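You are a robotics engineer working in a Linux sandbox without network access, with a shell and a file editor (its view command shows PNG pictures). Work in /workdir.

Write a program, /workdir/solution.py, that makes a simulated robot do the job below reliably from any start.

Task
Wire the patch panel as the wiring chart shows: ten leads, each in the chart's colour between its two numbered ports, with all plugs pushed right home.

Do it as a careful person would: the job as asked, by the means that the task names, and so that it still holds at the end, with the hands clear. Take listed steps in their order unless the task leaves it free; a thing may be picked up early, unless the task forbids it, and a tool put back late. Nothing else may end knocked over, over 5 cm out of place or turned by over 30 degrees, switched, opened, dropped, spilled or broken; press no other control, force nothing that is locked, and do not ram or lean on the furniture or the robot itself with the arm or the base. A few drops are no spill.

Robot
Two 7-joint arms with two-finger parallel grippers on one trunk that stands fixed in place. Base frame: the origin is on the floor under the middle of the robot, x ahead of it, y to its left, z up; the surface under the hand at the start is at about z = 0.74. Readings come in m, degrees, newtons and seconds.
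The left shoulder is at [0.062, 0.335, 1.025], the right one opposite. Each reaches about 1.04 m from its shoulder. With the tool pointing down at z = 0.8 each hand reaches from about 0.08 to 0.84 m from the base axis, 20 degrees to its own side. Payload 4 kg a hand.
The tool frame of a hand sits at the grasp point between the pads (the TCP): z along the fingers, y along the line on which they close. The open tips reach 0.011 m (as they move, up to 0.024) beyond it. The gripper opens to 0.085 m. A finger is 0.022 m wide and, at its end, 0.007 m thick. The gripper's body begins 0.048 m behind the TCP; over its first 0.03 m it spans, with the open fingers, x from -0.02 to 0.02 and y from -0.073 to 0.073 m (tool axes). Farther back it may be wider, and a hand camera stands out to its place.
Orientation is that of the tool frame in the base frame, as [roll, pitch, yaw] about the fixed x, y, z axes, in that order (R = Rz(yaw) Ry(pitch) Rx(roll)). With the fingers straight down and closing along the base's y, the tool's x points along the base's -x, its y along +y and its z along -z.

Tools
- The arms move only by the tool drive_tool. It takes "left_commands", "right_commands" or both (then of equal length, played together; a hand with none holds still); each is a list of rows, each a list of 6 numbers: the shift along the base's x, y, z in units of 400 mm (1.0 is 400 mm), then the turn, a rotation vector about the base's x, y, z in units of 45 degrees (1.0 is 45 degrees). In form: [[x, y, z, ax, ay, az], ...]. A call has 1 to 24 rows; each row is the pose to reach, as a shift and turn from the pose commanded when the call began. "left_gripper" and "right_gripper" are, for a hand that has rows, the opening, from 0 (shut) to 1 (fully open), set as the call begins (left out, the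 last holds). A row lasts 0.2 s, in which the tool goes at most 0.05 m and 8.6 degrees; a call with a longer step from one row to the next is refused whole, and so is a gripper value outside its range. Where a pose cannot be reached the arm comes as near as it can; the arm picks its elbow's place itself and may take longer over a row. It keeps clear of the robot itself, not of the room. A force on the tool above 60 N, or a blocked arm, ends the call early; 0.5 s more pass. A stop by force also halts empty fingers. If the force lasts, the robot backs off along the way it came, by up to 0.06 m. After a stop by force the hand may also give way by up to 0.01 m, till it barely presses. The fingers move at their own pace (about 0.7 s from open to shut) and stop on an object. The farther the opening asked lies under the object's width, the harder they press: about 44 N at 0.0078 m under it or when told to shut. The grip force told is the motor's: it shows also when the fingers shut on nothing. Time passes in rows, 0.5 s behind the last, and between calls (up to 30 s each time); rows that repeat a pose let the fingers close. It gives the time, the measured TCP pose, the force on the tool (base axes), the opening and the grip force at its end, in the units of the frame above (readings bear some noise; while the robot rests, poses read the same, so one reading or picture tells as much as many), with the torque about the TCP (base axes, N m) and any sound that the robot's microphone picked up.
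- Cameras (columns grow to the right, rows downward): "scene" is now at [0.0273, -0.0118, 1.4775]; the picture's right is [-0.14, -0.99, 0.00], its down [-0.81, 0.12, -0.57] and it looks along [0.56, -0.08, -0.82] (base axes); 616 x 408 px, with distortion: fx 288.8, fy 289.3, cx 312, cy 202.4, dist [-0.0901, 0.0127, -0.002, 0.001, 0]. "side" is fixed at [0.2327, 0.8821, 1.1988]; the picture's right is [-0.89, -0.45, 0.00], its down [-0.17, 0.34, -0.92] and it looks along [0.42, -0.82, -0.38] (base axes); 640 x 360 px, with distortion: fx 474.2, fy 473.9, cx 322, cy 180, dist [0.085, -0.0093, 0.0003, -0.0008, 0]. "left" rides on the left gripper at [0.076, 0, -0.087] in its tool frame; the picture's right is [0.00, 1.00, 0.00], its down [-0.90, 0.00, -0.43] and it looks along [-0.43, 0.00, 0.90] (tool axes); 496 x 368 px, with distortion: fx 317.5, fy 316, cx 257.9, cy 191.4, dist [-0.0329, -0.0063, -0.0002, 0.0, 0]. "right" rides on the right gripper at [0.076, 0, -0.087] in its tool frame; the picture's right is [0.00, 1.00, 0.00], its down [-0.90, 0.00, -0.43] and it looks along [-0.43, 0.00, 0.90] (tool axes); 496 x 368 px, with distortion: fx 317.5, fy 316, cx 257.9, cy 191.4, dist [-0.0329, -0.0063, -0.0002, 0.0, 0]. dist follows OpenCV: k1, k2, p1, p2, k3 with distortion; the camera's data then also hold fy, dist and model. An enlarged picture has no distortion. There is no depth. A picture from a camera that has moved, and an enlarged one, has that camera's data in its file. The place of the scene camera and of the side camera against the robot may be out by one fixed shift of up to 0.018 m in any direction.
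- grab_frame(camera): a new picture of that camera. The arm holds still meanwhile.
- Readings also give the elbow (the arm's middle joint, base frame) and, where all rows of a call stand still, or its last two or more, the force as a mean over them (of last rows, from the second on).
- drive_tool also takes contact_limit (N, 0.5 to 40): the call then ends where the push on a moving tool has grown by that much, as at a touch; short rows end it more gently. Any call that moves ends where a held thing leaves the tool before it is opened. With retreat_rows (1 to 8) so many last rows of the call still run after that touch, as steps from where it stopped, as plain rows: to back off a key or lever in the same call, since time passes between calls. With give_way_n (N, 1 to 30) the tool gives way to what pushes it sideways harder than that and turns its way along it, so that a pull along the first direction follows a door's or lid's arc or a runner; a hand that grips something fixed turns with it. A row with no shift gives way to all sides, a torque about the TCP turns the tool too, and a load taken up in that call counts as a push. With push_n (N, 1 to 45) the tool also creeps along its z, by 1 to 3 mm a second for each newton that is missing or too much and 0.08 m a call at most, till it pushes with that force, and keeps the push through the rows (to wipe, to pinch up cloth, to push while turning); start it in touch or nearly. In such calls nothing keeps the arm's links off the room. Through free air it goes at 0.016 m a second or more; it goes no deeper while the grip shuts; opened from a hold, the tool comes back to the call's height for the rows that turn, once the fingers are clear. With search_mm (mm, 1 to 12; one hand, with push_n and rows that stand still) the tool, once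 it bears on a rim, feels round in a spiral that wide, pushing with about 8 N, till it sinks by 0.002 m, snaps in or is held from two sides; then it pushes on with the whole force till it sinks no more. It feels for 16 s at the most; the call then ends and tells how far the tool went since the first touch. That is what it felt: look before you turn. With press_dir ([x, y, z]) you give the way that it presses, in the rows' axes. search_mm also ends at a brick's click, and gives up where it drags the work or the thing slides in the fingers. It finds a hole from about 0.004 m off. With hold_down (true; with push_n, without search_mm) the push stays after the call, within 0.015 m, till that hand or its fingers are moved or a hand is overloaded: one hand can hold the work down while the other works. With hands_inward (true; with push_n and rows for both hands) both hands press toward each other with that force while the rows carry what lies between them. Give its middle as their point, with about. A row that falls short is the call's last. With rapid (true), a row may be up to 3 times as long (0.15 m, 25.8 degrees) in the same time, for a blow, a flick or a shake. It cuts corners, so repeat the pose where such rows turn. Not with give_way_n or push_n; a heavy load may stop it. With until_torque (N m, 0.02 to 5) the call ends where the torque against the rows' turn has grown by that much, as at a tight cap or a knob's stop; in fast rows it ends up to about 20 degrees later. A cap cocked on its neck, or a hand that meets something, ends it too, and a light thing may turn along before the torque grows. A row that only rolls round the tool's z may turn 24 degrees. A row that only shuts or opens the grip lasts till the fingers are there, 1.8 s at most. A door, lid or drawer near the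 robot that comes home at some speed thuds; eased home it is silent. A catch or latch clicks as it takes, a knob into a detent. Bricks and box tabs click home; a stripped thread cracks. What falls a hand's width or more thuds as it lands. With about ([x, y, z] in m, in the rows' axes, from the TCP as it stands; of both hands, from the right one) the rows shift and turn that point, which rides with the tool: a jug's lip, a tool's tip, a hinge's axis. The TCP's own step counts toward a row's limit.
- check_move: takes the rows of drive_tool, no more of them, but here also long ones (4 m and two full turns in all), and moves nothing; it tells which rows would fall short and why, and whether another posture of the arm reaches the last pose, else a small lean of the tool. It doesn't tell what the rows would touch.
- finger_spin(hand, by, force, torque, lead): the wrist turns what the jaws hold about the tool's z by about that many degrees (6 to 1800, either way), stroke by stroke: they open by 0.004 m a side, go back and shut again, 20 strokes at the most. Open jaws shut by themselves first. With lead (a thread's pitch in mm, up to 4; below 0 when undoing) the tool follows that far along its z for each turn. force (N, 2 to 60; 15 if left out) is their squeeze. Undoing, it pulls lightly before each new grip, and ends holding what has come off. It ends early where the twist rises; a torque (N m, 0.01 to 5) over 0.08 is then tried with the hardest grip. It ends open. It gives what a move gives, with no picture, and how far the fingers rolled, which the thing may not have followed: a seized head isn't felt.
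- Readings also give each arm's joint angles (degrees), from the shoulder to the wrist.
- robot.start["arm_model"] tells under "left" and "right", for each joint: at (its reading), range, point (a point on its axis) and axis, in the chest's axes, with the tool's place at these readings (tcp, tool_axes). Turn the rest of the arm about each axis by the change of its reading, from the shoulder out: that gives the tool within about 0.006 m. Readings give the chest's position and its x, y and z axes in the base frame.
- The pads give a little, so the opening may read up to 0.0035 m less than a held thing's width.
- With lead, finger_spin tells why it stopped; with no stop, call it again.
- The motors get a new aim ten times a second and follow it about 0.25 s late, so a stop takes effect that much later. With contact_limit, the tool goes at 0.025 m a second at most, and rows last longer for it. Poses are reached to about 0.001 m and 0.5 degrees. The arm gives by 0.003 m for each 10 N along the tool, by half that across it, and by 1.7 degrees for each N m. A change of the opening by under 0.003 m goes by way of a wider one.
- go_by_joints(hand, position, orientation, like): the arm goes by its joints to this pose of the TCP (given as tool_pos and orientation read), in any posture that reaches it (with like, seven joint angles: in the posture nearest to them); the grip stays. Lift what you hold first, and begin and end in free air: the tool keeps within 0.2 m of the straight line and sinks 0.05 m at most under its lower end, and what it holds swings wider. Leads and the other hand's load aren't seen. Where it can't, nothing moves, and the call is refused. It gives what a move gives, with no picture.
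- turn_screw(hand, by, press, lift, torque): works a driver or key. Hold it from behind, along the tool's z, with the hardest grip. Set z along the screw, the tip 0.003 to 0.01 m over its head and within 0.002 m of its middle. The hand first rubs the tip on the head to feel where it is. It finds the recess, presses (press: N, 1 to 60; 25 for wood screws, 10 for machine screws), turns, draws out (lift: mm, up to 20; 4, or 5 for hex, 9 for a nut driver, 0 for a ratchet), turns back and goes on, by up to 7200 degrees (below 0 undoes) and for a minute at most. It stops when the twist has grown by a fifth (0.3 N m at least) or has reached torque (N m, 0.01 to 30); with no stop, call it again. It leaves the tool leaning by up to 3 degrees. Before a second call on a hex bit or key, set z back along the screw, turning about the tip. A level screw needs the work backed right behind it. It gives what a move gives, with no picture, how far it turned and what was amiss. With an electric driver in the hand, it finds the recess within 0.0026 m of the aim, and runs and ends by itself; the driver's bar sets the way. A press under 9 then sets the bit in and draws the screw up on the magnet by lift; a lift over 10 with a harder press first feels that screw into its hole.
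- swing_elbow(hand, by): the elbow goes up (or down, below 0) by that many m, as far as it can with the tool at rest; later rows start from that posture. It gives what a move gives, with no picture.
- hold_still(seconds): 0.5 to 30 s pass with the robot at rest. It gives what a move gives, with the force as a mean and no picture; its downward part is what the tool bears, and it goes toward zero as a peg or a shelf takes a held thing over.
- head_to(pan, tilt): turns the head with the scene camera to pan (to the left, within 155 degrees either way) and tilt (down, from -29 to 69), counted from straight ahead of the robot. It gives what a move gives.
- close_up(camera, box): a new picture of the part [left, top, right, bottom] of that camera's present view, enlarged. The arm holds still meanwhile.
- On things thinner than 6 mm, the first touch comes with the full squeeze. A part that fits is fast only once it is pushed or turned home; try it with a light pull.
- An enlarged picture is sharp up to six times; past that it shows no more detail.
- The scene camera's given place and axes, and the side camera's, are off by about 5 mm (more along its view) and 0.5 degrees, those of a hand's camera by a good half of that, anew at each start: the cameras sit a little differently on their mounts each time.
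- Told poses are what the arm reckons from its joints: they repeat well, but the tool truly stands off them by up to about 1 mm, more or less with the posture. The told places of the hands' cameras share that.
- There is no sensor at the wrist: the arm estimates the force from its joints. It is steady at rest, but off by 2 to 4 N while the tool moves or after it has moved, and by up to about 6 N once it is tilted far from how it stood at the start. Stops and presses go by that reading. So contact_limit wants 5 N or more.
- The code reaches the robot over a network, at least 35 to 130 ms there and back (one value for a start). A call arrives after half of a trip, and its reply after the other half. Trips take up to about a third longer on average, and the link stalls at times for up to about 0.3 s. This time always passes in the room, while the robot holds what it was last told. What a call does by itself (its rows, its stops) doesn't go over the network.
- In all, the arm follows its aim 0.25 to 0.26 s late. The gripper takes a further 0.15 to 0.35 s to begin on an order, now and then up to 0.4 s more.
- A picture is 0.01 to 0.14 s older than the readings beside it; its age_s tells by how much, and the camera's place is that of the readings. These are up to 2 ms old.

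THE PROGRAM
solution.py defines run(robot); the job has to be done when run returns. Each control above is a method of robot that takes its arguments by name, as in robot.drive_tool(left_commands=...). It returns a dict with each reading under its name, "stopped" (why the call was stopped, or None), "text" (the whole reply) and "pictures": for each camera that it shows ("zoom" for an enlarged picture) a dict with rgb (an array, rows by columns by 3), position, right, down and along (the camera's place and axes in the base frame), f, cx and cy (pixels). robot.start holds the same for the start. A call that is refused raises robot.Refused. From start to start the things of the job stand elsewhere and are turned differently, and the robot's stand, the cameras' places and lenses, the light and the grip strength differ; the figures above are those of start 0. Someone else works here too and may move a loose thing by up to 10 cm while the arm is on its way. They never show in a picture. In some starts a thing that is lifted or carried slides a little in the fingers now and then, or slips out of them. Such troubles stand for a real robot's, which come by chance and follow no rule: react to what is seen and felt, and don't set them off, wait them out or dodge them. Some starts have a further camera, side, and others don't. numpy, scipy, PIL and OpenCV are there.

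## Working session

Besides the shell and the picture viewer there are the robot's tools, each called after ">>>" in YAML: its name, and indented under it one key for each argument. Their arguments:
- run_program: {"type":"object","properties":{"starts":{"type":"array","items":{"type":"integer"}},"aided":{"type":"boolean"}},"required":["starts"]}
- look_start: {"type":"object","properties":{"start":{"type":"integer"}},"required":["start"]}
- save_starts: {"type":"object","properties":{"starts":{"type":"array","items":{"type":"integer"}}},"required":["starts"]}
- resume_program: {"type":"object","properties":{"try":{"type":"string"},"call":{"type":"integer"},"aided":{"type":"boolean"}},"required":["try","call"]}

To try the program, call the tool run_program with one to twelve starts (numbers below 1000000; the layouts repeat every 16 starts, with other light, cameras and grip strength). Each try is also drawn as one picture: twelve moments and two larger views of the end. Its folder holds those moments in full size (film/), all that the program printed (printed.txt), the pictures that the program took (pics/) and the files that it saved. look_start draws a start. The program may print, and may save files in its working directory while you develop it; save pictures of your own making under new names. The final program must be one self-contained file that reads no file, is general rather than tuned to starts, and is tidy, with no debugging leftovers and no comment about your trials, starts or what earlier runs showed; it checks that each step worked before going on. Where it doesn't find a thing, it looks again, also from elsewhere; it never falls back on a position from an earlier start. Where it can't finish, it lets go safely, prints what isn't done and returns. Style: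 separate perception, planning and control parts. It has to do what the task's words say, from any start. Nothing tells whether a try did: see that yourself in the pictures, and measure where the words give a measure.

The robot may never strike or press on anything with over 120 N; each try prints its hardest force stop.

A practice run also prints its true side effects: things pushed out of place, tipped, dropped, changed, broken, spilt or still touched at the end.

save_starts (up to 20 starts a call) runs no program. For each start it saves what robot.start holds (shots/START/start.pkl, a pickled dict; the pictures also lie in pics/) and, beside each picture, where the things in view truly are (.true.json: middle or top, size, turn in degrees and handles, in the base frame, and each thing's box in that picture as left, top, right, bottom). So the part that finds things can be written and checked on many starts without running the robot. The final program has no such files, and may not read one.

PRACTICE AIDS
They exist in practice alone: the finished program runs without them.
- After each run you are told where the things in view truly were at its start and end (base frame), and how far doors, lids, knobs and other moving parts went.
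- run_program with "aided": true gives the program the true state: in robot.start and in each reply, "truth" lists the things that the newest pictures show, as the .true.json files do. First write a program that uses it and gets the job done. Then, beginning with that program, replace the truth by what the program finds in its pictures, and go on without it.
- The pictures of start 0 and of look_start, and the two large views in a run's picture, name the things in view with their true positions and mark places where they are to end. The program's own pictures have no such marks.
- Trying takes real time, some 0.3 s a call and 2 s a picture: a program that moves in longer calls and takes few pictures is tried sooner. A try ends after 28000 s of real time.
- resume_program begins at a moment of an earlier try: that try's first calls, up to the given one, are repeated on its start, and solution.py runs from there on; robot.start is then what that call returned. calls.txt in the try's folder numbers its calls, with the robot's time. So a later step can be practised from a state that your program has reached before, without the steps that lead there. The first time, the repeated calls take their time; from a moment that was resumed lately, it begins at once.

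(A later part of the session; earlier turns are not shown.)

```bash
cd /workdir; cat src/p2_view.py src/p3_plugs.py
```

```text
# ======================================================================================
# Perception
# ======================================================================================

class View:
    """A picture and its camera. `trim` corrects the camera's mounting: a shift and a turn."""

    def __init__(self, picture, trim=np.zeros(6)):
        self.picture = picture
        self.rgb = picture["rgb"]
        axes = np.column_stack([picture[name] for name in ("right", "down", "along")])
        self.origin = np.asarray(picture["position"]) + axes @ trim[:3]
        self.axes = axes @ Rotation.from_rotvec(trim[3:]).as_matrix()
        self.focal = np.array([picture["f"], picture.get("fy", picture["f"])])
        self.middle = np.array([picture["cx"], picture["cy"]])
        self.size = np.array(self.rgb.shape[1::-1])
        self.ground = backdrop(self.rgb[::4, ::4])

    def project(self, points):
        local = (np.asarray(points) - self.origin) @ self.axes
        depth = np.maximum(local[..., 2], 0.4 * np.linalg.norm(local, axis=-1))
        x, y = local[..., 0] / depth, local[..., 1] / depth
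        if self.picture.get("dist") is not None:
            k1, k2, p1, p2, k3 = self.picture["dist"]
            r2 = x * x + y * y
            gain = 1 + r2 * (k1 + r2 * (k2 + r2 * k3))
            x, y = (x * gain + 2 * p1 * x * y + p2 * (r2 + 2 * x * x),
                    y * gain + 2 * p2 * x * y + p1 * (r2 + 2 * y * y))
        return np.stack([x, y], -1) * self.focal + self.middle

    def sample(self, points):
        """The colours at a grid of points, and which of the points are in the picture."""
        pixels = self.project(points).astype(np.float32)
        colours = cv2.remap(self.rgb.astype(np.float32), pixels, None, cv2.INTER_LINEAR,
                            borderMode=cv2.BORDER_REPLICATE)
        return colours, np.all((pixels >= 0) & (pixels <= self.size - 1), axis=-1)

    def ray(self, pixel):
        """The direction of a pixel of an enlarged picture, which has no distortion."""
        return self.axes @ np.append((pixel - self.middle) / self.focal, 1.0)

    def scale_at(self, point):
        """Pixels to a metre at this point."""
        return self.focal[0] / ((point - self.origin) @ self.axes[:, 2])


def plane_grid(centre, down, right, height, width, step):
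    """Points on a plane, as rows along `down` and columns along `right`."""
    rows, columns = (np.arange(-round(span / step / 2), round(span / step / 2) + 1) * step
                     for span in (height, width))
    return centre + rows[:, None, None] * down + columns[None, :, None] * right


def level_grid(centre, depth, width, step, yaw=0.0):
    """A level grid as the robot would draw it: ahead is up and left is left."""
    return plane_grid(centre, -heading(yaw), -heading(yaw + 90.0), depth, width, step)


def chroma_of(rgb):
    logs = np.log(np.asarray(rgb, np.float32) + 8.0)
    return np.stack([logs[..., 0] - logs[..., 1], logs[..., 2] - logs[..., 1]], -1)


def backdrop(rgb):
    """The colour of the well-lit surface that fills most of these pixels."""
    value = rgb.max(-1)
    low, high = np.percentile(value, [55, 85])
    return np.median(rgb[(value >= low) & (value <= high)], axis=0)


def colour_mask(rgb, colour, ground):
    """How surely each pixel has a lead's colour, from 0 to 1, against a backdrop of the colour `ground`.

    A shadow is nearly as dark as a black lead, but it keeps the backdrop's tint."""
    chroma = chroma_of(rgb)
    if colour == "black":
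        limit = 0.42 + 0.3 * ramp(np.linalg.norm(chroma - chroma_of(ground), axis=-1), 0.05, 0.14)
        dark = ramp(rgb.max(-1) / (ground.max(-1) + 1.0), limit + 0.08, limit - 0.08)
        return dark * ramp(np.linalg.norm(chroma, axis=-1), 0.40, 0.25)
    pure = np.array(CHROMA[colour], np.float32)
    share = chroma @ pure / (pure @ pure)
    stray = np.abs(chroma @ np.array([pure[1], -pure[0]])) / (pure @ pure)
    return ramp(share, 0.33, 0.58) * ramp(stray / np.maximum(share, 0.1), 0.75, 0.55)


# ---- the panel ----------------------------------------------------------------------

def find_panel(view, around, spread, step):
    """The panel within `spread` of a point, by the pattern of its sockets; None if it isn't seen."""
    pattern = level_grid(np.zeros(3), ROW_GAP + 0.03, PORTS * PORT_PITCH, step)
    gaps = np.linalg.norm(pattern[:, :, None] - Panel(np.zeros(3), 0.0).sockets(), axis=-1).min(-1)
    template = ramp(gaps, SOCKET_RADIUS - step, SOCKET_RADIUS + step).astype(np.float32)
    around = np.array([around[0], around[1], TABLE_Z + PANEL_HEIGHT])
    best, panel = 0.55, None
    for yaw in np.arange(-20.0, 20.1, 1.0):
        grid = level_grid(around, ROW_GAP + 0.03 + 2 * spread[0], PORTS * PORT_PITCH + 2 * spread[1], step, yaw)
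        grey = view.sample(grid)[0].mean(-1)
        _, score, _, (column, row) = cv2.minMaxLoc(cv2.matchTemplate(grey, template, cv2.TM_CCOEFF_NORMED))
        if score > best:
            best, panel = score, Panel(grid[row + template.shape[0] // 2, column + template.shape[1] // 2], yaw)
    return panel


def socket_pixel(view, socket):
    """The pixel of the middle of the dark disc near `socket`; None if no whole disc is there."""
    step = 0.0002
    for _ in range(3):
        grid = level_grid(socket, 0.023, 0.023, step)
        colours, seen = view.sample(grid)
        if not seen.all():
            return None
        grey = colours.mean(-1)
        dark = (grey < np.percentile(grey, [10, 85]).mean()).astype(np.uint8)
        outlines = cv2.findContours(dark, cv2.RETR_EXTERNAL, cv2.CHAIN_APPROX_NONE)[0]
        if not outlines:
            return None
        outline = max(outlines, key=cv2.contourArea)
        moments = cv2.moments(outline)
        if moments["m00"] < 100:
            return None
        middle = np.array([moments["m10"], moments["m01"]]) / moments["m00"]
        socket = grid[0, 0] - step * np.array([middle[1], middle[0], 0.0])
    radii = np.linalg.norm(outline[:, 0] - middle, axis=1) * step
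    if abs(radii.mean() - SOCKET_RADIUS) > 0.0008 or radii.std() > 0.0005:
        return None
    return view.project(socket)


def calibrate(pictures, panel, trim):
    """Fits the panel's pose and a hand camera's mounting to the sockets in that camera's pictures.

    Returns both, and how many sockets each picture showed."""
    sightings = []
    for picture in pictures:
        view = View(picture, trim)
        pixels = {index: socket_pixel(view, socket) for index, socket in enumerate(panel.sockets())}
        indices = [index for index, pixel in pixels.items() if pixel is not None]
        sightings.append((picture, indices, np.array([pixels[index] for index in indices]).reshape(-1, 2)))

    def misfit(x):
        sockets = Panel(x[:3], np.degrees(x[3])).sockets()
        terms = [[(x[2] - TABLE_Z - PANEL_HEIGHT) / 0.001], x[4:7] / 0.003, x[7:10] / 0.005, x[10:] / 0.0004]
        for (picture, indices, pixels), arm_error in zip(sightings, x[10:].reshape(-1, 3)):
            errors = (View(picture, x[4:10]).project(sockets[indices] + arm_error) - pixels).ravel() / 0.2
            terms.append(errors / np.sqrt(np.sqrt(1 + (errors / 2) ** 2)))
        return np.concatenate(terms)

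    guess = np.r_[panel.centre, np.radians(panel.yaw), trim, np.zeros(3 * len(pictures))]
    x = least_squares(misfit, guess, x_scale=0.001).x
    return Panel(x[:3], np.degrees(x[3])), x[4:10], [len(indices) for _, indices, _ in sightings]


# ---- the chart ----------------------------------------------------------------------

def chart_plane(panel):
    """The middle of the chart that leans back behind the panel, and its downward direction."""
    down = -heading(panel.yaw, -CHART_LEAN)
    return panel.point(0.125, 0.0, -PANEL_HEIGHT) - down * 0.145, down


def find_dots(rgb, paper):
    """The middles of the chart's port marks: discs and rings with bare paper round them."""
    blank = (rgb.min(-1) > 0.82 * paper.min(-1)).astype(np.uint8)
    _, labels, stats, _ = cv2.connectedComponentsWithStats(blank, connectivity=4)
    ink = ((blank == 0) | (stats[labels, cv2.CC_STAT_AREA] < 300)).astype(np.uint8)
    depth = cv2.distanceTransform(ink, cv2.DIST_L2, cv2.DIST_MASK_PRECISE)
    circle = np.array([heading(angle)[:2] for angle in range(0, 360, 10)])
    dots = []
    for dot in cv2.connectedComponentsWithStats((depth > 5.0).astype(np.uint8))[3][1:]:
        radius = depth[round(dot[1]), round(dot[0])]
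        ring = (dot + circle * (radius + 3.0)).astype(np.float32)[None]
        if radius > 6.0 and cv2.remap(ink, ring, None, cv2.INTER_NEAREST, borderValue=1).mean() < 0.3:
            dots.append(dot)
    return np.array(dots)


def dot_rows(dots):
    """The rows of twelve evenly spaced points among `dots`, from the top down."""
    rows = []
    for first in dots:
        for last in dots:
            span = last - first
            if span[0] < 220 or abs(span[1]) > 0.25 * span[0]:
                continue
            gaps = np.linalg.norm(np.linspace(first, last, PORTS)[:, None] - dots, axis=-1)
            if gaps.min(1).max() < 0.25 * span[0] / (PORTS - 1):
                rows.append(dots[gaps.argmin(1)])
    return sorted(rows, key=lambda row: row[:, 1].mean())


def read_chart(view, panel):
    """The chart's links; None unless the picture shows all of them beyond doubt."""
    middle, down = chart_plane(panel)
    rgb = view.sample(plane_grid(middle, down, -heading(panel.yaw + 90.0), 0.30, 0.52, 0.001))[0]
    paper = cv2.blur(cv2.morphologyEx(cv2.blur(rgb, (7, 7)), cv2.MORPH_CLOSE, np.ones((41, 41))), (21, 21))
    rows = dot_rows(find_dots(rgb, paper))
    if len(rows) != 2:
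        return None
    masks = {colour: colour_mask(rgb, colour, paper) for colour in COLOURS}

    def along(mask, start, end):
        pixels = np.linspace(start, end, 40).astype(np.float32)[None]
        return cv2.remap(mask.astype(np.float32), pixels, None, cv2.INTER_LINEAR).mean()

    def colour_at(dot):
        shares = {colour: along(mask, dot - [3, 0], dot + [3, 0]) for colour, mask in masks.items()}
        return max(shares, key=shares.get) if max(shares.values()) > 0.5 else None

    tops, bottoms = ([(port, dot, colour_at(dot)) for port, dot in enumerate(row, 1)] for row in rows)
    links = []
    for port, dot, colour in tops:
        ends = [(along(masks[colour], dot, end), other) for other, end, same in bottoms if colour and same == colour]
        if ends and max(ends)[0] > 0.6:
            links.append(Link(colour, (max(ends)[1], port)))
    return links if len(links) == len({link.ports[FIXTURE] for link in links}) == LEADS else None


# ---- plugs --------------------------------------------------------------------------

def past_fingers(view, points):
    """Which points a hand camera sees above its own fingers."""
    local = (points - view.origin) @ view.axes
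    return local[..., 1] < 0.125 * local[..., 2]


def behind_panel(view, points, panel):
    """Which points the panel hides or nearly hides."""
    rays = points - view.origin
    share = (panel.centre[2] - view.origin[2]) / rays[..., 2:]
    return panel.covers(view.origin + rays * share, 0.002) | panel.covers(points, 0.012)


def plug_template(azimuth):
    """A kernel, at a millimetre to the pixel, that answers to a lying plug with its cable behind it."""
    grid = level_grid(np.zeros(3), 0.06, 0.06, 0.001)
    ahead, aside = grid @ heading(azimuth), np.abs(grid @ heading(azimuth + 90.0))
    half = BODY_LENGTH / 2
    parts = ((1.0, (np.abs(ahead) < half - 0.001) & (aside < 0.005)),
             (0.25, (ahead < -half) & (ahead > -half - 0.011) & (aside < 0.0025)),
             (-0.6, (np.abs(ahead) < half + 0.008) & (aside > 0.0075) & (aside < 0.0105)),
             (-0.5, (ahead > half + 0.004) & (ahead < half + 0.012) & (aside < 0.006)),
             (-0.3, (ahead < -half - 0.007) & (ahead > -half - 0.014) & (aside > 0.0045) & (aside < 0.0075)))
    return sum(weight * part / part.sum() for weight, part in parts).astype(np.float32)


class TableMap:
    """A hand camera's picture, laid flat at the height of plugs that lie on the table or the panel."""
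    STEP = 0.001

    def __init__(self, view, panel, around, size, on_panel=False):
        height = (panel.centre[2] if on_panel else panel.table_z) + BODY_RADIUS
        self.grid = level_grid(np.array([around[0], around[1], height]), size[0], size[1], self.STEP)
        rgb, seen = view.sample(self.grid)
        seen &= past_fingers(view, self.grid)
        self.seen = seen & (panel.covers(self.grid) if on_panel else ~behind_panel(view, self.grid, panel))
        ground = backdrop(rgb[self.seen]) if self.seen.sum() > 100 else view.ground
        self.masks = {colour: colour_mask(rgb, colour, ground).astype(np.float32) for colour in COLOURS}
        self.clutter = np.max(list(self.masks.values()), axis=0)
        self.surface = self.seen if on_panel else self.table_top(rgb)

    def table_top(self, rgb):
        """The hull of what has the commonest colour: that leaves out the floor and the table's edges."""
        top = np.zeros(self.seen.shape, np.uint8)
        bright = self.seen & (self.clutter < 0.1)
        if bright.any():
            chroma = cv2.blur(chroma_of(rgb), (3, 3))
            bare = bright & (np.linalg.norm(chroma - np.median(chroma[bright], axis=0), axis=-1) < 0.07)
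            patches = cv2.findNonZero(cv2.morphologyEx(bare.astype(np.uint8), cv2.MORPH_OPEN, np.ones((9, 9))))
            if patches is not None:
                cv2.fillConvexPoly(top, cv2.convexHull(patches), 1)
        return top > 0

    def at(self, image, points, outside):
        """The values of one of the map's images at these points."""
        cells = np.round((self.grid[0, 0] - points)[..., :2] / self.STEP).astype(int)
        inside = np.all((cells >= 0) & (cells < image.shape), axis=-1)
        cells[~inside] = 0
        return np.where(inside & self.seen[cells[..., 0], cells[..., 1]], image[cells[..., 0], cells[..., 1]], outside)

    def plugs(self, colour):
        """The plugs of this colour, the clearest first."""
        mask = np.where(self.seen, self.masks[colour], 0.4).astype(np.float32)
        azimuths = np.arange(-180.0, 180.0, 10.0)
        best, index = np.full(mask.shape, -1.0, np.float32), np.zeros(mask.shape, int)
        for k, azimuth in enumerate(azimuths):
            answer = cv2.filter2D(mask, -1, plug_template(azimuth), borderType=cv2.BORDER_CONSTANT)
            index[answer > best] = k
            best = np.maximum(best, answer)
        best[cv2.erode((self.seen & self.surface).astype(np.uint8), np.ones((11, 11)), borderValue=0) == 0] = 0.0
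        best[cv2.blur(self.clutter * self.seen, (71, 71)) > 0.5] = 0.0
        plugs = []
        while best.max() > 0.68 and len(plugs) < 6:
            cell = np.unravel_index(best.argmax(), best.shape)
            plug = Plug(colour, self.grid[cell], heading(azimuths[index[cell]]), float(best[cell]))
            offsets = self.grid - plug.centre
            best[(np.abs(offsets @ plug.axis) < 0.03) & (np.abs(offsets @ np.cross(UP, plug.axis)) < 0.01)] = 0.0
            plugs.append(plug)
        return plugs


def outline_distance(view, pixels, plug, start, end, radii):
    """Pixels' distances, in metres and negative inside, from the outline of a round part of a plug."""
    angles = np.linspace(0.0, 2 * np.pi, 24, endpoint=False)
    first = unit(np.cross(plug.axis, plug.centre - view.origin))
    ring = np.outer(np.cos(angles), first) + np.outer(np.sin(angles), np.cross(plug.axis, first))
    rims = [view.project(plug.centre + plug.axis * at + ring * radius) for at, radius in zip((start, end), radii)]
    sides = np.array([rims[1][0] - rims[0][0], rims[0][12] - rims[1][12]]) @ [[0, 1], [-1, 0]]
    sides /= np.linalg.norm(sides, axis=1, keepdims=True) + 1e-9
    normals = np.vstack([np.column_stack([np.cos(angles), np.sin(angles)]), sides, -sides])
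    reach = (np.vstack(rims) @ normals.T).max(0)
    return (pixels @ normals.T - reach).max(1) / view.scale_at(plug.centre)


def plug_distance(view, pixels, plug):
    half = BODY_LENGTH / 2
    return np.minimum(outline_distance(view, pixels, plug, half, -half, (BODY_RADIUS, BODY_RADIUS)),
                      outline_distance(view, pixels, plug, -half, -half - RELIEF_LENGTH, RELIEF_RADII))


class Silhouette:
    """The pixels round a plug's supposed outline in one view, to compare other poses with."""

    def __init__(self, view, plug, blur):
        self.view, self.blur = view, blur
        scale = view.scale_at(plug.centre)
        stride = max(1, int(0.6 * blur * scale))
        span = np.arange(-0.034 * scale, 0.034 * scale, stride)
        pixels = np.round(view.project(plug.centre) + np.stack(np.meshgrid(span, span), -1).reshape(-1, 2))
        pixels = pixels[np.all((pixels >= 0) & (pixels < view.size), axis=1)]
        half = BODY_LENGTH / 2
        cable = -half - RELIEF_LENGTH
        keep = np.abs(plug_distance(view, pixels, plug)) < 3 * blur + 0.0005
        keep &= outline_distance(view, pixels, plug, cable + 0.001, cable - 0.012, (0.0045, 0.009)) > 0
        if plug.colour == "black":
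            pin = outline_distance(view, pixels, plug, half, half + PIN_LENGTH, (0.0025, 0.0025))
            keep &= (pin > 0) | (plug_distance(view, pixels, plug) < -0.0005)
        self.pixels = pixels[keep]
        columns, rows = self.pixels.astype(int).T
        mask = colour_mask(view.rgb, plug.colour, view.ground).astype(np.float32)
        self.shares = cv2.GaussianBlur(mask, (0, 0), 0.5 * blur * scale)[rows, columns]
        self.weight = stride / scale / blur

    def misfit(self, plug):
        inside = 0.5 - 0.5 * np.tanh(plug_distance(self.view, self.pixels, plug) / (0.6 * self.blur))
        return (inside - self.shares) * self.weight

    def agreement(self, plug):
        """Near 1 where the picture shows the plug's colour inside this outline and not outside it."""
        inside = plug_distance(self.view, self.pixels, plug) < 0
        if min(inside.sum(), (~inside).sum()) < 20:
            return 0.0
        return self.shares[inside].mean() - self.shares[~inside].mean()


def fit_plug(views, guess, panel):
    """The plug near `guess` whose outline best matches the views, searched from coarse to fine."""
    scales = np.array([0.001, 0.001, 0.001, 3.0, 3.0])

    def misfit(steps, start, shapes):
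        x = start + (steps - 1.0) * scales
        plug = Plug(guess.colour, x[:3], heading(x[3], x[4]))
        gap = (plug.lowest() - panel.ground_z(start[:3])) / 0.001
        resting = [1.5 * gap if gap < 0 else 0.5 * np.arcsinh(3 * gap), x[4] / 200.0]
        return np.concatenate([shape.misfit(plug) for shape in shapes] + [resting])

    plug = guess
    for blur in (0.003, 0.0015, 0.0007, 0.0005):
        start = np.r_[plug.centre, plug.azimuth, plug.pitch]
        shapes = [Silhouette(view, plug, blur) for view in views]
        steps = least_squares(misfit, np.ones(5), diff_step=0.02, max_nfev=15, args=(start, shapes)).x
        x = start + (steps - 1.0) * scales
        plug = Plug(guess.colour, x[:3], heading(x[3], x[4]))
    plug.score = min(Silhouette(view, plug, 0.0005).agreement(plug) for view in views)
    return plug


def nearest_plug(view, panel, guess):
    """The plug in a view that is most like `guess`, laid on the surface under it; None if there is none."""
    plugs = TableMap(view, panel, guess.centre, (0.16, 0.16), panel.covers(guess.centre)).plugs(guess.colour)
    return min(plugs, key=lambda plug: np.linalg.norm(plug.centre - guess.centre) - 0.01 * plug.axis @ guess.axis,
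               default=None)


def measure_lying_plug(views, guess, panel):
    """A plug's pose from two views, given the place where the first shows it on its surface.

    It may lie flat, stand on its pin with the cable holding its rear up, or hang by the cable."""
    back = views[0].origin - guess.centre
    starts = [(0.0, 0.0), (0.009, 25.0)]
    other = nearest_plug(views[1], panel, guess)
    if other is not None:
        rays = np.column_stack([back / back[2], other.centre - views[1].origin])
        rise = np.linalg.lstsq(rays, other.centre - guess.centre, rcond=None)[0][0]
        starts += [(np.clip(rise, -0.05, 0.06), pitch) for pitch in (10.0, 45.0)]
    fits = []
    for rise, pitch in starts:
        start = Plug(guess.colour, guess.centre + back * rise / back[2], heading(guess.azimuth, pitch))
        fits.append(fit_plug(views, start, panel))
        if fits[-1].score > 0.8:
            break
    return max(fits, key=lambda plug: plug.score)


def obstructed(views, grasp):
    """Whether a cable or another plug lies where the fingers would come down."""
    points = grasp.footprint()
    blocked = np.ones(len(points), bool)
    for view in views:
        rgb = view.sample(points[None])[0]
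        clutter = np.max([colour_mask(rgb, colour, view.ground)[0] for colour in COLOURS], axis=0) > 0.6
        blocked &= clutter & (plug_distance(view, view.project(points), grasp.plug) > 0.0015)
    return blocked.sum() > 4


def find_rim(view, centre, axis, radius, dark_inside, reach):
    """Finds the near side of a round edge, up to `reach` sideways and up or down from where it is expected.

    Returns the pixel of the circle's middle, and the edge's contrast."""
    towards = unit(np.cross(axis, np.cross(view.origin - centre, axis)))
    angles = np.radians(np.linspace(-65.0, 65.0, 27))
    spokes = np.outer(np.cos(angles), towards) + np.outer(np.sin(angles), np.cross(axis, towards))
    scale = view.scale_at(centre)
    value = view.rgb.min(-1) if dark_inside else view.rgb.max(-1)
    light = np.log(cv2.GaussianBlur(value.astype(np.float32), (0, 0), 0.00012 * scale) + 8.0)
    shifts = np.stack(np.meshgrid(*(np.arange(-span, span, 0.0001) for span in reach)), -1).reshape(-1, 1, 2) * scale
    inner, outer = (cv2.remap(light, (view.project(centre + spokes * (radius + gap)) + shifts).astype(np.float32),
                              None, cv2.INTER_LINEAR, borderMode=cv2.BORDER_REPLICATE) for gap in (-0.0003, 0.0003))
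    contrast = np.arcsinh((outer - inner if dark_inside else inner - outer) / 0.1).mean(1)
    return view.project(centre) + shifts[contrast.argmax(), 0], contrast.max()


def measure_held_plug(view, pose, expected):
    """The pose in the tool frame of the plug between the fingers, which may have slid from `expected`.

    Its front end is dark against the panel and its rear rim catches the light. The score is the
    contrast of the clearer of the two."""
    def build(x):
        return Plug(expected.colour, expected.centre + x[:3], turn([0, 1, 0], x[3]) @ expected.axis).moved(*pose)

    def misfit(x, pixels, weights):
        errors = (view.project([build(x).face, build(x).rear]) - pixels) * weights[:, None]
        return np.r_[errors.ravel(), x[:3] / 0.004, x[3] / 8.0]

    x = np.zeros(4)
    for reach in (0.009, 0.003):
        plug = build(x)
        rims = [find_rim(view, end, plug.axis, RIM_RADIUS, dark, (0.002, reach))
                for end, dark in ((plug.face, True), (plug.rear, False))]
        pixels, contrasts = (np.array(column) for column in zip(*rims))
        x = least_squares(misfit, x, x_scale=[0.001, 0.001, 0.001, 1.0], args=(pixels, 0.5 * (contrasts > 1.2))).x
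    held = build(x).seen_from(*pose)
    held.score = contrasts.max()
    return held


def seating_gap(view, colour, socket):
    """How far the plug in a socket stands above its seat; None if no plug of this colour stands there."""
    pixel, contrast = find_rim(view, socket, -UP, SOCKET_RADIUS, True, (0.003, 0.003))
    foot = view.origin + view.ray(pixel) * (socket - view.origin)[2] / view.ray(pixel)[2] if contrast > 1.5 else socket
    body = plane_grid(foot + UP * 0.022, -UP, view.axes[:, 0], 0.012, 0.006, 0.0005)
    if colour_mask(view.sample(body)[0], colour, view.ground).mean() < 0.5:
        return None

    def rim_height(expected, reach):
        ray = view.ray(find_rim(view, foot + UP * expected, -UP, RIM_RADIUS, False, reach)[0])
        return (view.origin + ray * ((foot - view.origin)[:2] @ ray[:2]) / (ray[:2] @ ray[:2]) - foot)[2]

    gap = rim_height(BODY_LENGTH + 0.005, (0.002, 0.005)) - BODY_LENGTH
    # The lower edge tells more exactly, but a black plug's is lost against the socket.
    return gap if colour == "black" or gap > 0.004 else rim_height(0.002, (0.0005, 0.003))
```

```bash
cd /workdir; cat dev/build.sh dev/wrap.py dev/lib.py dev/ed.py dev/sum.sh; ls dev runs | head -120
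```

```text
#!/bin/bash
# build.sh '<json cfg>'  -> dev build ; build.sh final -> clean build
cd /workdir
if [ "$1" = final ]; then cat src/p[1-8]_*.py | grep -v '^ *note(' > solution.py
else cat src/p[1-8]_*.py > solution.py; python3 -c "import sys;print(open('dev/wrap.py').read().replace('@CFG@',sys.argv[1]))" "$1" >> solution.py; fi
python3 -m py_compile solution.py && wc -l solution.py


# ---------------- development wrapper (never part of the final file) ----------------
import os, pickle, json, time as _time, glob as _glob
np.set_printoptions(precision=4, suppress=True, linewidth=200)
_cfg = json.loads('''@CFG@''')
_log = open('log.txt', 'a', buffering=1)
_st = dict(n=0, t=0.0, pic=0, truth=None)
def note(*a): print(f"[{_st['n']} {_st['t']:.0f}s]", *a, file=_log)
_print = print
def print(*a, **k):
    _print(*a, **k)
    if 'file' not in k: note('PRINT', *a)
class _Proxy:
    def __init__(s, r): s._r = r; s.start = r.start; s.Refused = r.Refused
    def __getattr__(s, name):
        f = getattr(s._r, name)
        def call(**k):
            try: r = f(**k)
            except s.Refused as e:
                _st['n'] += _cfg.get('count_refused', 0); note('REFUSED', name, str(e)[:300]); raise
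            _st['n'] += 1; _st['t'] = r.get('time', _st['t'])
            if r.get('truth'): _st['truth'] = r['truth']
            ex = {a: b for a, b in r.items() if not (a.startswith(('left_', 'right_')) or a in ('text', 'time', 'truth', 'pictures', 'chest position', 'chest axes', 'head pan, tilt') or 'joints allow' in a or a.startswith('stopped in') or b is None)}
            h = k.get('hand') or ('left' if 'left_commands' in k else 'right' if 'right_commands' in k else None)
            if h:
                opt = {a: b for a, b in k.items() if a in ('contact_limit', 'search_mm', 'push_n', h + '_gripper')}
                note('  .', name[:5], h[0], r[h + '_tool_pos'], 'F', r[h + '_wrist_force'], 'w', r[h + '_width'], 'q', np.round(r[h + '_joint angles']).astype(int).tolist(), opt or '', str(ex or '').replace("the force on the tool changed by as much as was asked; the commanded pose now lies on the row's line, as far along as the tool got", 'LIMIT'))
            for p in (r.get('pictures') or {}).values(): p['n'] = _st['n']
            return r
        return call
def _pack(v):
    if isinstance(v, View):
        p = {k: x for k, x in v.picture.items() if k != 'rgb'}; p['png'] = cv2.imencode('.png', v.rgb)[1]
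        return ('VIEW', p, v.origin, v.axes)
    if isinstance(v, (Plug, Panel, Grasp)): return (type(v).__name__, {k: _pack(x) for k, x in v.__dict__.items()})
    if isinstance(v, (list, tuple)): return [_pack(x) for x in v]
    return v
def _spy(name, show):
    f = globals()[name]
    def g(*a):
        t = _time.process_time(); r = f(*a)
        pickle.dump(dict(args=_pack(a), out=_pack(r), truth=_st['truth']), open(f"{_st['n']:04d}_{name}.pkl", 'wb'))
        note(name, show(r, *a), f'cpu {_time.process_time() - t:.1f}'); return r
    globals()[name] = g
def _truth(p):
    c = [np.array(t['centre']) for t in _st['truth'] or [] if t['name'] == p.colour + ' plug']
    c = [x for x in c if np.linalg.norm(x - p.centre) < 0.015]
    return f'truth-est {(c[0] - p.centre - p.axis * 0.002) * 1000}' if c else ''
def _held(r, view, pose, e):
    n = np.cross([0, 1, 0], e.axis); d = (r.tip - e.tip) * 1000
    return f'{r.colour} score {r.score:.2f} dtip ax {d @ e.axis:.1f} n {d @ n:.1f} y {d[1]:.1f} rot {np.degrees(np.arcsin(r.axis @ n)):.1f} ' + _truth(r.moved(*pose))
_spy('measure_lying_plug', lambda r, *a: f'{r.colour} {r.centre} az {r.azimuth:.0f} pitch {r.pitch:.0f} low {(r.lowest() - a[2].table_z) * 1000:.1f} score {r.score:.2f} ' + _truth(r))
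_spy('measure_held_plug', _held)
_spy('seating_gap', lambda r, v, c, s: f'{c} {None if r is None else round(r * 1000, 1)} ' + _truth(Plug(c, s + UP * 0.014, -UP)))
_ob = obstructed
def obstructed(v, g):
    r = _ob(v, g); note('obstructed', r); return r
_tm = TableMap.plugs
def _plugs(s, c):
    r = _tm(s, c); note('plugs', c, [(p.centre[:2].round(3).tolist(), round(p.azimuth), round(p.score, 2)) for p in r]); return r
TableMap.plugs = _plugs
_wire = Job.wire
class _Done(BaseException): pass
def _wire2(s, arm, link):
    if s.is_done(link): return
    st = dict(links=[(l.colour, l.ports) for l in s.links], seats={k: v.__dict__ for k, v in s.seats.items()}, n=_st['n'],
              extra={k: v for k, v in s.__dict__.items() if k in ('head',)},
              arms={h: dict(k=a.kinematics.__dict__, lens=a.lens.picture, trim=a.trim, panel=(a.panel.centre, a.panel.yaw)) for h, a in s.arms.items()})
    pickle.dump(st, open(f"ck_{_st['n']:04d}.pkl", 'wb'))
    note('=== WIRE', arm.hand, link, 'checkpoint', _st['n'])
    if _st.get('count', 0) >= _cfg.get('links', 99): raise _Done()
    _st['count'] = _st.get('count', 0) + 1
    _wire(s, arm, link)
    if _cfg.get('scene'):
        sc = View(s.robot.grab_frame(camera='scene')['pictures']['scene'])
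        close_up(s.robot, 'scene', sc.project(arm.panel.point(-0.02, 0, 0.02)), sc.size, 3.0)
Job.wire = _wire2
_cal = Job.calibrate
def _cal2(s, arm, rough):
    _cal(s, arm, rough); note('calibrated', arm.hand, arm.panel, arm.trim * 1000)
Job.calibrate = _cal2
def run(robot):
    robot = _Proxy(robot)
    if _cfg.get('resume'):
        st = pickle.load(open(_cfg['resume'], 'rb')); _st['n'] = st['n']
        job = Job.__new__(Job); job.robot = robot; job.links = [Link(*l) for l in st['links']]; job.seats = {k: Seat(**v) for k, v in st['seats'].items()}; job.troubles = (Setback, robot.Refused); job.arms = {}
        job.__dict__.update(st.get('extra', {})); job.prepare = lambda: None
        for h, d in st['arms'].items():
            a = Arm.__new__(Arm); a.robot, a.hand, a.side, a.reading, a.held, a.snapped = robot, h, SIDES[h], robot.start, None, False
            a.kinematics = Kinematics.__new__(Kinematics); a.kinematics.__dict__.update(d['k'])
            a.aim = a.pose if 'left_tool_pos' in robot.start else None; a.lens, a.trim, a.panel = View(d['lens']), d['trim'], Panel(*d['panel']); job.arms[h] = a
        if 'left_tool_pos' not in robot.start:
            r = robot.hold_still(seconds=0.5)
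            for a in job.arms.values(): a.reading = r; a.aim = a.pose
    else:
        job = Job(robot)
    try: job.run()
    except _Done: pass
    _print('end', _st['t'], 'calls', _st['n'], 'filled', len(job.seats))
import sys,pickle,time,glob,os,json,numpy as np
for _f in sorted(glob.glob('/workdir/src/p[1-8]_*.py')): exec(compile(open(_f).read(),_f,'exec'))
np.set_printoptions(precision=4,suppress=True,linewidth=200)
def L(f):
    p=pickle.load(open(f,'rb'))
    if isinstance(p,dict) and 'png' in p: p['rgb']=cv2.imdecode(p.pop('png'),1)
    return p
def draw(view,plug,im=None,col=(255,0,255)):
    im=view.rgb[...,::-1].copy() if im is None else im
    px=np.stack(np.meshgrid(np.arange(view.size[0]),np.arange(view.size[1])),-1).reshape(-1,2).astype(float)
    c=view.project(plug.centre); near=np.linalg.norm(px-c,axis=1)<0.04*view.scale_at(plug.centre)
    m=np.zeros(len(px),np.uint8); m[near]=plug_distance(view,px[near],plug)<0
    cv2.drawContours(im,cv2.findContours(m.reshape(im.shape[:2]),cv2.RETR_LIST,cv2.CHAIN_APPROX_NONE)[0],-1,col,1)
    cv2.circle(im,tuple(int(round(a)) for a in view.project(plug.tip)),2,col,-1); return im
def sheet(ims,cols,w=470,out='/workdir/viz/m.png',labels=None):
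    o=[]
    for i,im in enumerate(ims):
        h=int(w*0.745); s=min(w/im.shape[1],h/im.shape[0])
        im=cv2.resize(im.astype(np.uint8),(int(im.shape[1]*s),int(im.shape[0]*s)),interpolation=cv2.INTER_AREA)
        c=np.zeros((h,w,3),np.uint8); c[:im.shape[0],:im.shape[1]]=im
        if labels: cv2.putText(c,str(labels[i]),(4,14),0,0.45,(255,0,255),1)
        o.append(c)
    while len(o)%cols: o.append(np.zeros_like(o[0]))
    cv2.imwrite(out,np.vstack([np.hstack(o[i:i+cols]) for i in range(0,len(o),cols)]))
def unpack(v):
    if isinstance(v,tuple) and len(v) and isinstance(v[0],str):
        if v[0]=='VIEW':
            p=dict(v[1]); p['rgb']=cv2.imdecode(p.pop('png'),1); w=View(p); w.origin,w.axes=v[2],v[3]; return w
        return globals()[v[0]](**{k:unpack(x) for k,x in v[1].items()})
    if isinstance(v,list): return [unpack(x) for x in v]
    return v
def rec(f):
    d=pickle.load(open(f,'rb')); return unpack(d['args']),unpack(d['out']),d['truth']
def pic(f):
    p=json.load(open(f[:-4]+'.json')); p['rgb']=cv2.imread(f)[...,::-1].copy(); return p
def sub(path, old, new, count=1):
    s=open(path).read(); assert s.count(old)>=1,(path,old[:60]); open(path,'w').write(s.replace(old,new,count))
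def cut(path, start, end, new):
    s=open(path).read(); i=s.index(start); j=s.index(end,i) if end else len(s); open(path,'w').write(s[:i]+new+s[j:])
#!/bin/bash
# compact view of a run's log
grep -v ' \. ' $1/log.txt | grep -v -e '\] plugs' -e 'obstructed False' -e "mean force" -e '\] miss' -e '\]  {}' | sed -e 's/measure_//' -e 's/_plug//' -e 's/ cpu.*//' -e 's/  */ /g' | cut -c1-${2:-150}
dev:
ba.py
base.py
build.sh
cfg.json
chart.py
e1.py
e2.py
e3.py
e4.py
e5.py
e6.py
e7.py
e8.py
ed.py
fits.py
fk.py
ikid.py
kin.py
land.py
lib.py
mk.sh
mont.py
pics.py
sum.sh
t1.py
t2.py
t3.py
t4.py
wrap.py

runs:
002_start0
003_start0
004_start0
005_start0
006_start0
007_start0
008_start0
009_start0
010_start11
010_start12
010_start26
010_start3
011_start0
011_start3
012_start0
012_start11
012_start12
012_start3
013_start17
013_start18
013_start19
013_start20
013_start22
013_start28
013_start30
013_start42
014_start28
015_start28
016_start100
016_start101
016_start103
016_start104
016_start105
016_start106
016_start107
016_start108
016_start109
016_start110
016_start111
016_start96
017_start101
```

```bash
cd /workdir; for s in 101 109 110; do echo "## $s"; grep -n "=== WIRE" runs/016_start$s/log.txt; done; echo; awk '/=== WIRE right blue/{f=1} f{print; n++} n>75{exit}' runs/016_start101/log.txt | cut -c1-230
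```

```text
## 101
25:[31 79s] === WIRE left green lead, TESTER 7 to FIXTURE 6 checkpoint 31
79:[78 158s] === WIRE right red lead, TESTER 8 to FIXTURE 7 checkpoint 78
142:[134 242s] === WIRE right black lead, TESTER 9 to FIXTURE 8 checkpoint 134
210:[195 339s] === WIRE right blue lead, TESTER 10 to FIXTURE 9 checkpoint 195
324:[292 460s] === WIRE right green lead, TESTER 11 to FIXTURE 11 checkpoint 292
397:[352 507s] === WIRE right yellow lead, TESTER 12 to FIXTURE 12 checkpoint 352
470:[412 552s] === WIRE left black lead, TESTER 5 to FIXTURE 5 checkpoint 412
543:[472 598s] === WIRE left yellow lead, TESTER 3 to FIXTURE 4 checkpoint 472
616:[532 643s] === WIRE left blue lead, TESTER 2 to FIXTURE 3 checkpoint 532
689:[592 689s] === WIRE left red lead, TESTER 1 to FIXTURE 2 checkpoint 592
## 109
24:[30 79s] === WIRE left green lead, TESTER 7 to FIXTURE 6 checkpoint 30
78:[77 148s] === WIRE right red lead, TESTER 8 to FIXTURE 7 checkpoint 77
134:[126 224s] === WIRE right black lead, TESTER 9 to FIXTURE 8 checkpoint 126
202:[187 321s] === WIRE right blue lead, TESTER 10 to FIXTURE 9 checkpoint 187
315:[283 444s] === WIRE right green lead, TESTER 11 to FIXTURE 11 checkpoint 283
388:[343 491s] === WIRE right yellow lead, TESTER 12 to FIXTURE 12 checkpoint 343
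461:[403 539s] === WIRE left black lead, TESTER 5 to FIXTURE 5 checkpoint 403
534:[463 586s] === WIRE left yellow lead, TESTER 3 to FIXTURE 4 checkpoint 463
607:[523 634s] === WIRE left blue lead, TESTER 2 to FIXTURE 3 checkpoint 523
680:[583 681s] === WIRE left red lead, TESTER 1 to FIXTURE 2 checkpoint 583
## 110
25:[31 80s] === WIRE left green lead, TESTER 7 to FIXTURE 6 checkpoint 31
80:[79 153s] === WIRE right red lead, TESTER 8 to FIXTURE 7 checkpoint 79
136:[128 232s] === WIRE right black lead, TESTER 9 to FIXTURE 8 checkpoint 128
205:[190 334s] === WIRE right blue lead, TESTER 10 to FIXTURE 9 checkpoint 190
319:[292 517s] === WIRE right green lead, TESTER 11 to FIXTURE 11 checkpoint 292
373:[339 593s] === WIRE right yellow lead, TESTER 12 to FIXTURE 12 checkpoint 339
428:[387 670s] === WIRE left black lead, TESTER 5 to FIXTURE 5 checkpoint 387
517:[467 798s] === WIRE left yellow lead, TESTER 3 to FIXTURE 4 checkpoint 467
604:[545 932s] === WIRE left blue lead, TESTER 2 to FIXTURE 3 checkpoint 545
658:[592 1005s] === WIRE left red lead, TESTER 1 to FIXTURE 2 checkpoint 592

[195 339s] === WIRE right blue lead, TESTER 10 to FIXTURE 9 checkpoint 195
[196 346s]   . go_by r [0.4038, -0.2302, 1.041] F [-0.2, -0.7, -0.7] w 0.0207 q [-49, 31, -100, 106, 40, 76, -60]  
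[197 347s]   . drive r [0.4036, -0.2301, 1.0409] F [0.8, -1.3, -1.4] w 0.0281 q [-49, 31, -100, 106, 40, 76, -60] {'right_gripper': 0.32941176470588235} 
[198 347s] plugs blue []
[199 352s]   . go_by r [0.3591, 0.0703, 0.9807] F [1.7, -1.5, 0.4] w 0.0281 q [30, 32, -45, 86, 34, 70, -82]  
[200 353s]   . drive r [0.3593, 0.07, 0.9809] F [1.8, -1.1, -0.3] w 0.0281 q [30, 32, -45, 86, 34, 70, -82] {'right_gripper': 0.32941176470588235} 
[201 353s] plugs blue []
[202 358s]   . go_by r [0.4033, -0.2303, 1.0408] F [-0.4, -0.3, -3.0] w 0.0281 q [-49, 32, -101, 106, 40, 77, -60]  
[203 359s]   . drive r [0.4033, -0.2303, 1.0408] F [0.1, -0.6, -2.8] w 0.0281 q [-49, 32, -100, 106, 40, 77, -60]  
[204 360s]   . drive l [0.403, 0.4881, 1.04] F [0.4, 1.9, 0.2] w 0.0278 q [-88, 41, -103, 102, 43, 80, -21] {'left_gripper': 0.32941176470588235} 
[205 360s] plugs blue [([0.367, 0.508], -180, 1.23), ([0.372, 0.473], -180, 1.22)]
[206 363s]   . drive l [0.3355, 0.4787, 0.8434] F [2.3, 1.4, 1.2] w 0.0278 q [-79, 50, -81, 126, 60, 62, -37]  
[207 363s] plugs blue [([0.372, 0.473], -180, 1.25), ([0.367, 0.508], -180, 1.25)]
[208 365s]   . drive l [0.3358, 0.5386, 0.8436] F [1.8, -1.2, 1.0] w 0.0278 q [-85, 54, -80, 120, 61, 65, -26]  
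[209 365s] plugs blue [([0.372, 0.473], -180, 1.25), ([0.367, 0.509], -180, 1.25)]
[209 365s] measure_lying_plug blue [0.3674 0.5086 0.7445] az 180 pitch -0 low -1.3 score 0.85  cpu 0.9
[209 365s] obstructed False
[210 368s]   . drive l [0.3783, 0.5082, 0.7784] F [2.3, 1.6, -0.4] w 0.0278 q [-53, 68, -61, 93, 53, 89, -25] {'left_gripper': 0.32941176470588235} 
[211 369s]   . drive l [0.3788, 0.5087, 0.7661] F [0.6, 1.1, 1.8] w 0.0278 q [-53, 69, -60, 93, 54, 88, -25] {'contact_limit': 9.0} 
[212 370s]   . drive l [0.3789, 0.5089, 0.7665] F [-0.4, 1.6, 2.6] w 0.0118 q [-53, 69, -60, 93, 54, 88, -25] {'left_gripper': 0.0} 
[213 373s]   . drive l [0.395, 0.4581, 1.0662] F [1.3, 2.1, 0.0] w 0.0118 q [-71, 37, -92, 90, 35, 96, -20]  
[214 377s]   . go_by l [0.3697, 0.0611, 1.0396] F [0.2, 3.3, 2.8] w 0.0118 q [-40, 35, -93, 108, 19, 51, 35]  
[215 379s]   . drive l [0.3696, 0.0609, 1.0398] F [2.3, 2.1, 2.1] w 0.0118 q [-40, 35, -93, 108, 19, 51, 35]  
[216 382s]   . drive l [0.3689, 0.2274, 0.826] F [3.6, 2.0, -0.6] w 0.0118 q [10, 45, -44, 113, 51, 72, 4]  
[217 384s]   . drive l [0.3686, 0.2623, 0.776] F [2.4, 1.1, 0.1] w 0.0118 q [8, 50, -40, 119, 59, 65, -1]  
[218 385s]   . drive l [0.369, 0.2617, 0.7681] F [3.1, 0.3, -1.1] w 0.0118 q [8, 51, -40, 119, 60, 64, -2] {'contact_limit': 8.0} 
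[219 386s]   . drive l [0.3689, 0.2618, 0.7681] F [3.7, 1.1, 0.8] w 0.0281 q [8, 51, -40, 119, 60, 64, -2] {'left_gripper': 0.32941176470588235} 
[220 387s]   . drive l [0.3693, 0.2617, 0.8181] F [3.3, 3.1, -1.3] w 0.0281 q [6, 44, -43, 118, 54, 68, 5]  
[221 388s]   . drive l [0.3681, 0.2614, 0.9106] F [3.3, -0.3, 1.8] w 0.0281 q [1, 33, -50, 113, 44, 78, 16]  
[222 393s]   . go_by l [0.4025, 0.4887, 1.0405] F [1.7, 1.4, 2.5] w 0.0281 q [-88, 41, -104, 103, 44, 80, -21]  
[223 394s]   . drive l [0.403, 0.4881, 1.0407] F [1.6, 0.7, 0.4] w 0.0281 q [-88, 41, -104, 103, 44, 80, -21]  
[224 398s]   . go_by r [0.3591, 0.0702, 0.9812] F [-0.1, -2.6, -1.2] w 0.0281 q [31, 32, -45, 86, 34, 70, -82]  
[225 399s]   . drive r [0.3594, 0.0698, 0.9815] F [0.2, -1.8, -1.7] w 0.0281 q [30, 32, -45, 86, 34, 70, -82] {'right_gripper': 0.32941176470588235} 
[226 399s] plugs blue [([0.367, 0.274], 30, 1.24), ([0.41, 0.07], -180, 0.95)]
[227 402s]   . drive r [0.3785, 0.0399, 0.8446] F [0.5, -0.6, 0.1] w 0.0281 q [24, 45, -42, 93, 35, 56, -78]  
[228 402s] plugs blue [([0.415, 0.07], 10, 1.03)]
[229 403s]   . drive r [0.3783, 0.1002, 0.8448] F [0.4, -1.4, -1.7] w 0.0281 q [32, 49, -41, 83, 34, 61, -79]  
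[230 403s] plugs blue [([0.416, 0.07], 10, 1.02)]
[230 403s] measure_lying_plug blue [0.4194 0.0698 0.7473] az 6 pitch -0 low 0.6 score 0.77  cpu 4.9
[230 403s] obstructed False
[231 413s]   . drive r [0.406, 0.0709, 0.8205] F [-0.8, -0.7, -2.0] w 0.0281 q [95, 46, 50, 114, -49, 16, -175] {'right_gripper': 0.32941176470588235} {'right hand out of reach, approached as far as the arm can': "row 24 (row 24: 
[232 414s]   . drive r [0.4061, 0.0709, 0.8205] F [-0.9, -1.7, -1.0] w 0.0281 q [95, 46, 50, 114, -49, 16, -175] {'right_gripper': 0.32941176470588235} {'right hand out of reach, approached as far as the arm can': "row 1 (row 1: t
[233 415s]   . drive r [0.4061, 0.0709, 0.8206] F [-0.9, -1.7, -0.6] w 0.0281 q [95, 46, 50, 114, -49, 16, -175]  {'right hand out of reach, approached as far as the arm can': "row 1 (row 1: the arm would meet the robot's body; sh
[234 416s]   . drive r [0.4056, 0.0711, 0.8159] F [0.2, -1.1, -0.1] w 0.0281 q [94, 47, 50, 114, -50, 15, -176] {'contact_limit': 9.0} {'right hand out of reach, approached as far as the arm can': "row 3 (row 3: the arm would meet
[234 416s] PRINT blue lead, TESTER 10 to FIXTURE 9: something lies under the fingers
[235 417s]   . drive r [0.4057, 0.0712, 0.816] F [0.2, -1.1, -0.7] w 0.0281 q [94, 47, 50, 114, -50, 15, -176] {'right_gripper': 0.32941176470588235} 
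[236 418s]   . drive r [0.4057, 0.0712, 0.816] F [0.0, -1.6, -0.8] w 0.0281 q [94, 47, 50, 114, -50, 15, -176]  {'right hand out of reach, approached as far as the arm can': "row 1 (row 1: the arm would meet the robot's body; shor
[237 418s]   . drive r [0.4057, 0.0712, 0.816] F [0.1, -1.7, -1.2] w 0.0281 q [94, 47, 50, 114, -50, 15, -176]  {'right hand out of reach, approached as far as the arm can': "row 1 (row 1: the arm would meet the robot's body; shor
[238 419s]   . drive r [0.4057, 0.0712, 0.816] F [0.3, -1.4, -1.2] w 0.0281 q [94, 47, 50, 114, -50, 15, -176]  {'right hand out of reach, approached as far as the arm can': "row 1 (row 1: the arm would meet the robot's body; shor
[239 420s]   . drive r [0.4057, 0.0712, 0.816] F [0.2, -1.4, -1.2] w 0.0281 q [94, 47, 50, 114, -50, 15, -176]  {'right hand out of reach, approached as far as the arm can': "row 1 (row 1: the arm would meet the robot's body; shor
[239 420s] PRINT blue lead, TESTER 10 to FIXTURE 9: the right arm fell short of its aim
[240 421s]   . drive r [0.4057, 0.0712, 0.816] F [0.6, -1.3, -1.2] w 0.0281 q [94, 47, 50, 114, -50, 15, -176] {'right_gripper': 0.32941176470588235} 
[241 422s]   . drive r [0.4057, 0.0712, 0.816] F [0.8, -1.5, -0.8] w 0.0281 q [94, 47, 50, 114, -50, 15, -176]  {'right hand out of reach, approached as far as the arm can': "row 1 (row 1: the arm would meet the robot's body; shor
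[242 422s]   . drive r [0.4057, 0.0712, 0.816] F [0.7, -1.6, -1.0] w 0.0281 q [94, 47, 50, 114, -50, 15, -176]  {'right hand out of reach, approached as far as the arm can': "row 1 (row 1: the arm would meet the robot's body; shor
[243 423s]   . drive r [0.4057, 0.0712, 0.816] F [0.6, -1.7, -0.9] w 0.0281 q [94, 47, 50, 114, -50, 15, -176]  {'right hand out of reach, approached as far as the arm can': "row 1 (row 1: the arm would meet the robot's body; shor
[244 424s]   . drive r [0.4057, 0.0712, 0.816] F [0.8, -1.5, -1.0] w 0.0281 q [94, 47, 50, 114, -50, 15, -176]  {'right hand out of reach, approached as far as the arm can': "row 1 (row 1: the arm would meet the robot's body; shor
[244 424s] PRINT blue lead, TESTER 10 to FIXTURE 9: the right arm fell short of its aim
[245 424s]   . drive r [0.4057, 0.0712, 0.816] F [0.7, -1.5, -1.1] w 0.0281 q [94, 47, 50, 114, -50, 15, -176] {'right_gripper': 0.32941176470588235} 
[246 425s]   . drive r [0.4057, 0.0712, 0.816] F [0.6, -1.5, -1.2] w 0.0281 q [94, 47, 50, 114, -50, 15, -176]  {'right hand out of reach, approached as far as the arm can': "row 1 (row 1: the arm would meet the robot's body; shor
[247 426s]   . drive r [0.4057, 0.0712, 0.816] F [0.6, -1.6, -1.3] w 0.0281 q [94, 47, 50, 114, -50, 15, -176]  {'right hand out of reach, approached as far as the arm can': "row 1 (row 1: the arm would meet the robot's body; shor
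[248 427s]   . drive r [0.4057, 0.0712, 0.816] F [0.5, -1.7, -1.1] w 0.0281 q [94, 47, 50, 114, -50, 15, -176]  {'right hand out of reach, approached as far as the arm can': "row 1 (row 1: the arm would meet the robot's body; shor
[249 428s]   . drive r [0.4057, 0.0712, 0.816] F [0.6, -1.8, -1.2] w 0.0281 q [94, 47, 50, 114, -50, 15, -176]  {'right hand out of reach, approached as far as the arm can': "row 1 (row 1: the arm would meet the robot's body; shor
[249 428s] PRINT blue lead, TESTER 10 to FIXTURE 9: the right arm fell short of its aim
[250 428s]   . drive r [0.4057, 0.0712, 0.816] F [0.3, -1.6, -1.2] w 0.0281 q [94, 47, 50, 114, -50, 15, -176] {'right_gripper': 0.32941176470588235} 
[251 429s]   . drive r [0.4057, 0.0712, 0.816] F [0.3, -1.2, -1.1] w 0.0281 q [94, 47, 50, 114, -50, 15, -176]  {'right hand out of reach, approached as far as the arm can': "row 1 (row 1: the arm would meet the robot's body; shor
[252 430s]   . drive r [0.4057, 0.0712, 0.816] F [0.3, -1.3, -0.9] w 0.0281 q [94, 47, 50, 114, -50, 15, -176]  {'right hand out of reach, approached as far as the arm can': "row 1 (row 1: the arm would meet the robot's body; shor
[253 431s]   . drive r [0.4057, 0.0712, 0.816] F [0.3, -0.9, -0.9] w 0.0281 q [94, 47, 50, 114, -50, 15, -176]  {'right hand out of reach, approached as far as the arm can': "row 1 (row 1: the arm would meet the robot's body; shor
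[254 431s]   . drive r [0.4057, 0.0712, 0.816] F [0.2, -0.9, -0.8] w 0.0281 q [94, 47, 50, 114, -50, 15, -176]  {'right hand out of reach, approached as far as the arm can': "row 1 (row 1: the arm would meet the robot's body; shor
[254 431s] PRINT blue lead, TESTER 10 to FIXTURE 9: the right arm fell short of its aim
[255 432s]   . drive r [0.4057, 0.0712, 0.816] F [0.1, -1.2, -0.8] w 0.0281 q [94, 47, 50, 114, -50, 15, -176] {'right_gripper': 0.32941176470588235} 
[256 433s]   . drive r [0.4057, 0.0712, 0.816] F [0.3, -1.2, -0.7] w 0.0281 q [94, 47, 50, 114, -50, 15, -176]  {'right hand out of reach, approached as far as the arm can': "row 1 (row 1: the arm would meet the robot's body; shor
[257 434s]   . drive r [0.4057, 0.0712, 0.816] F [0.4, -1.1, -0.5] w 0.0281 q [94, 47, 50, 114, -50, 15, -176]  {'right hand out of reach, approached as far as the arm can': "row 1 (row 1: the arm would meet the robot's body; shor
[258 434s]   . drive r [0.4057, 0.0712, 0.816] F [0.2, -1.2, -0.4] w 0.0281 q [94, 47, 50, 114, -50, 15, -176]  {'right hand out of reach, approached as far as the arm can': "row 1 (row 1: the arm would meet the robot's body; shor
[259 435s]   . drive r [0.4057, 0.0712, 0.816] F [0.2, -1.0, -0.6] w 0.0281 q [94, 47, 50, 114, -50, 15, -176]  {'right hand out of reach, approached as far as the arm can': "row 1 (row 1: the arm would meet the robot's body; shor
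[259 435s] PRINT blue lead, TESTER 10 to FIXTURE 9: the right arm fell short of its aim
[260 436s]   . drive r [0.4057, 0.0712, 0.816] F [0.2, -0.9, -0.3] w 0.0281 q [94, 47, 50, 114, -50, 15, -176] {'right_gripper': 0.32941176470588235} 
```

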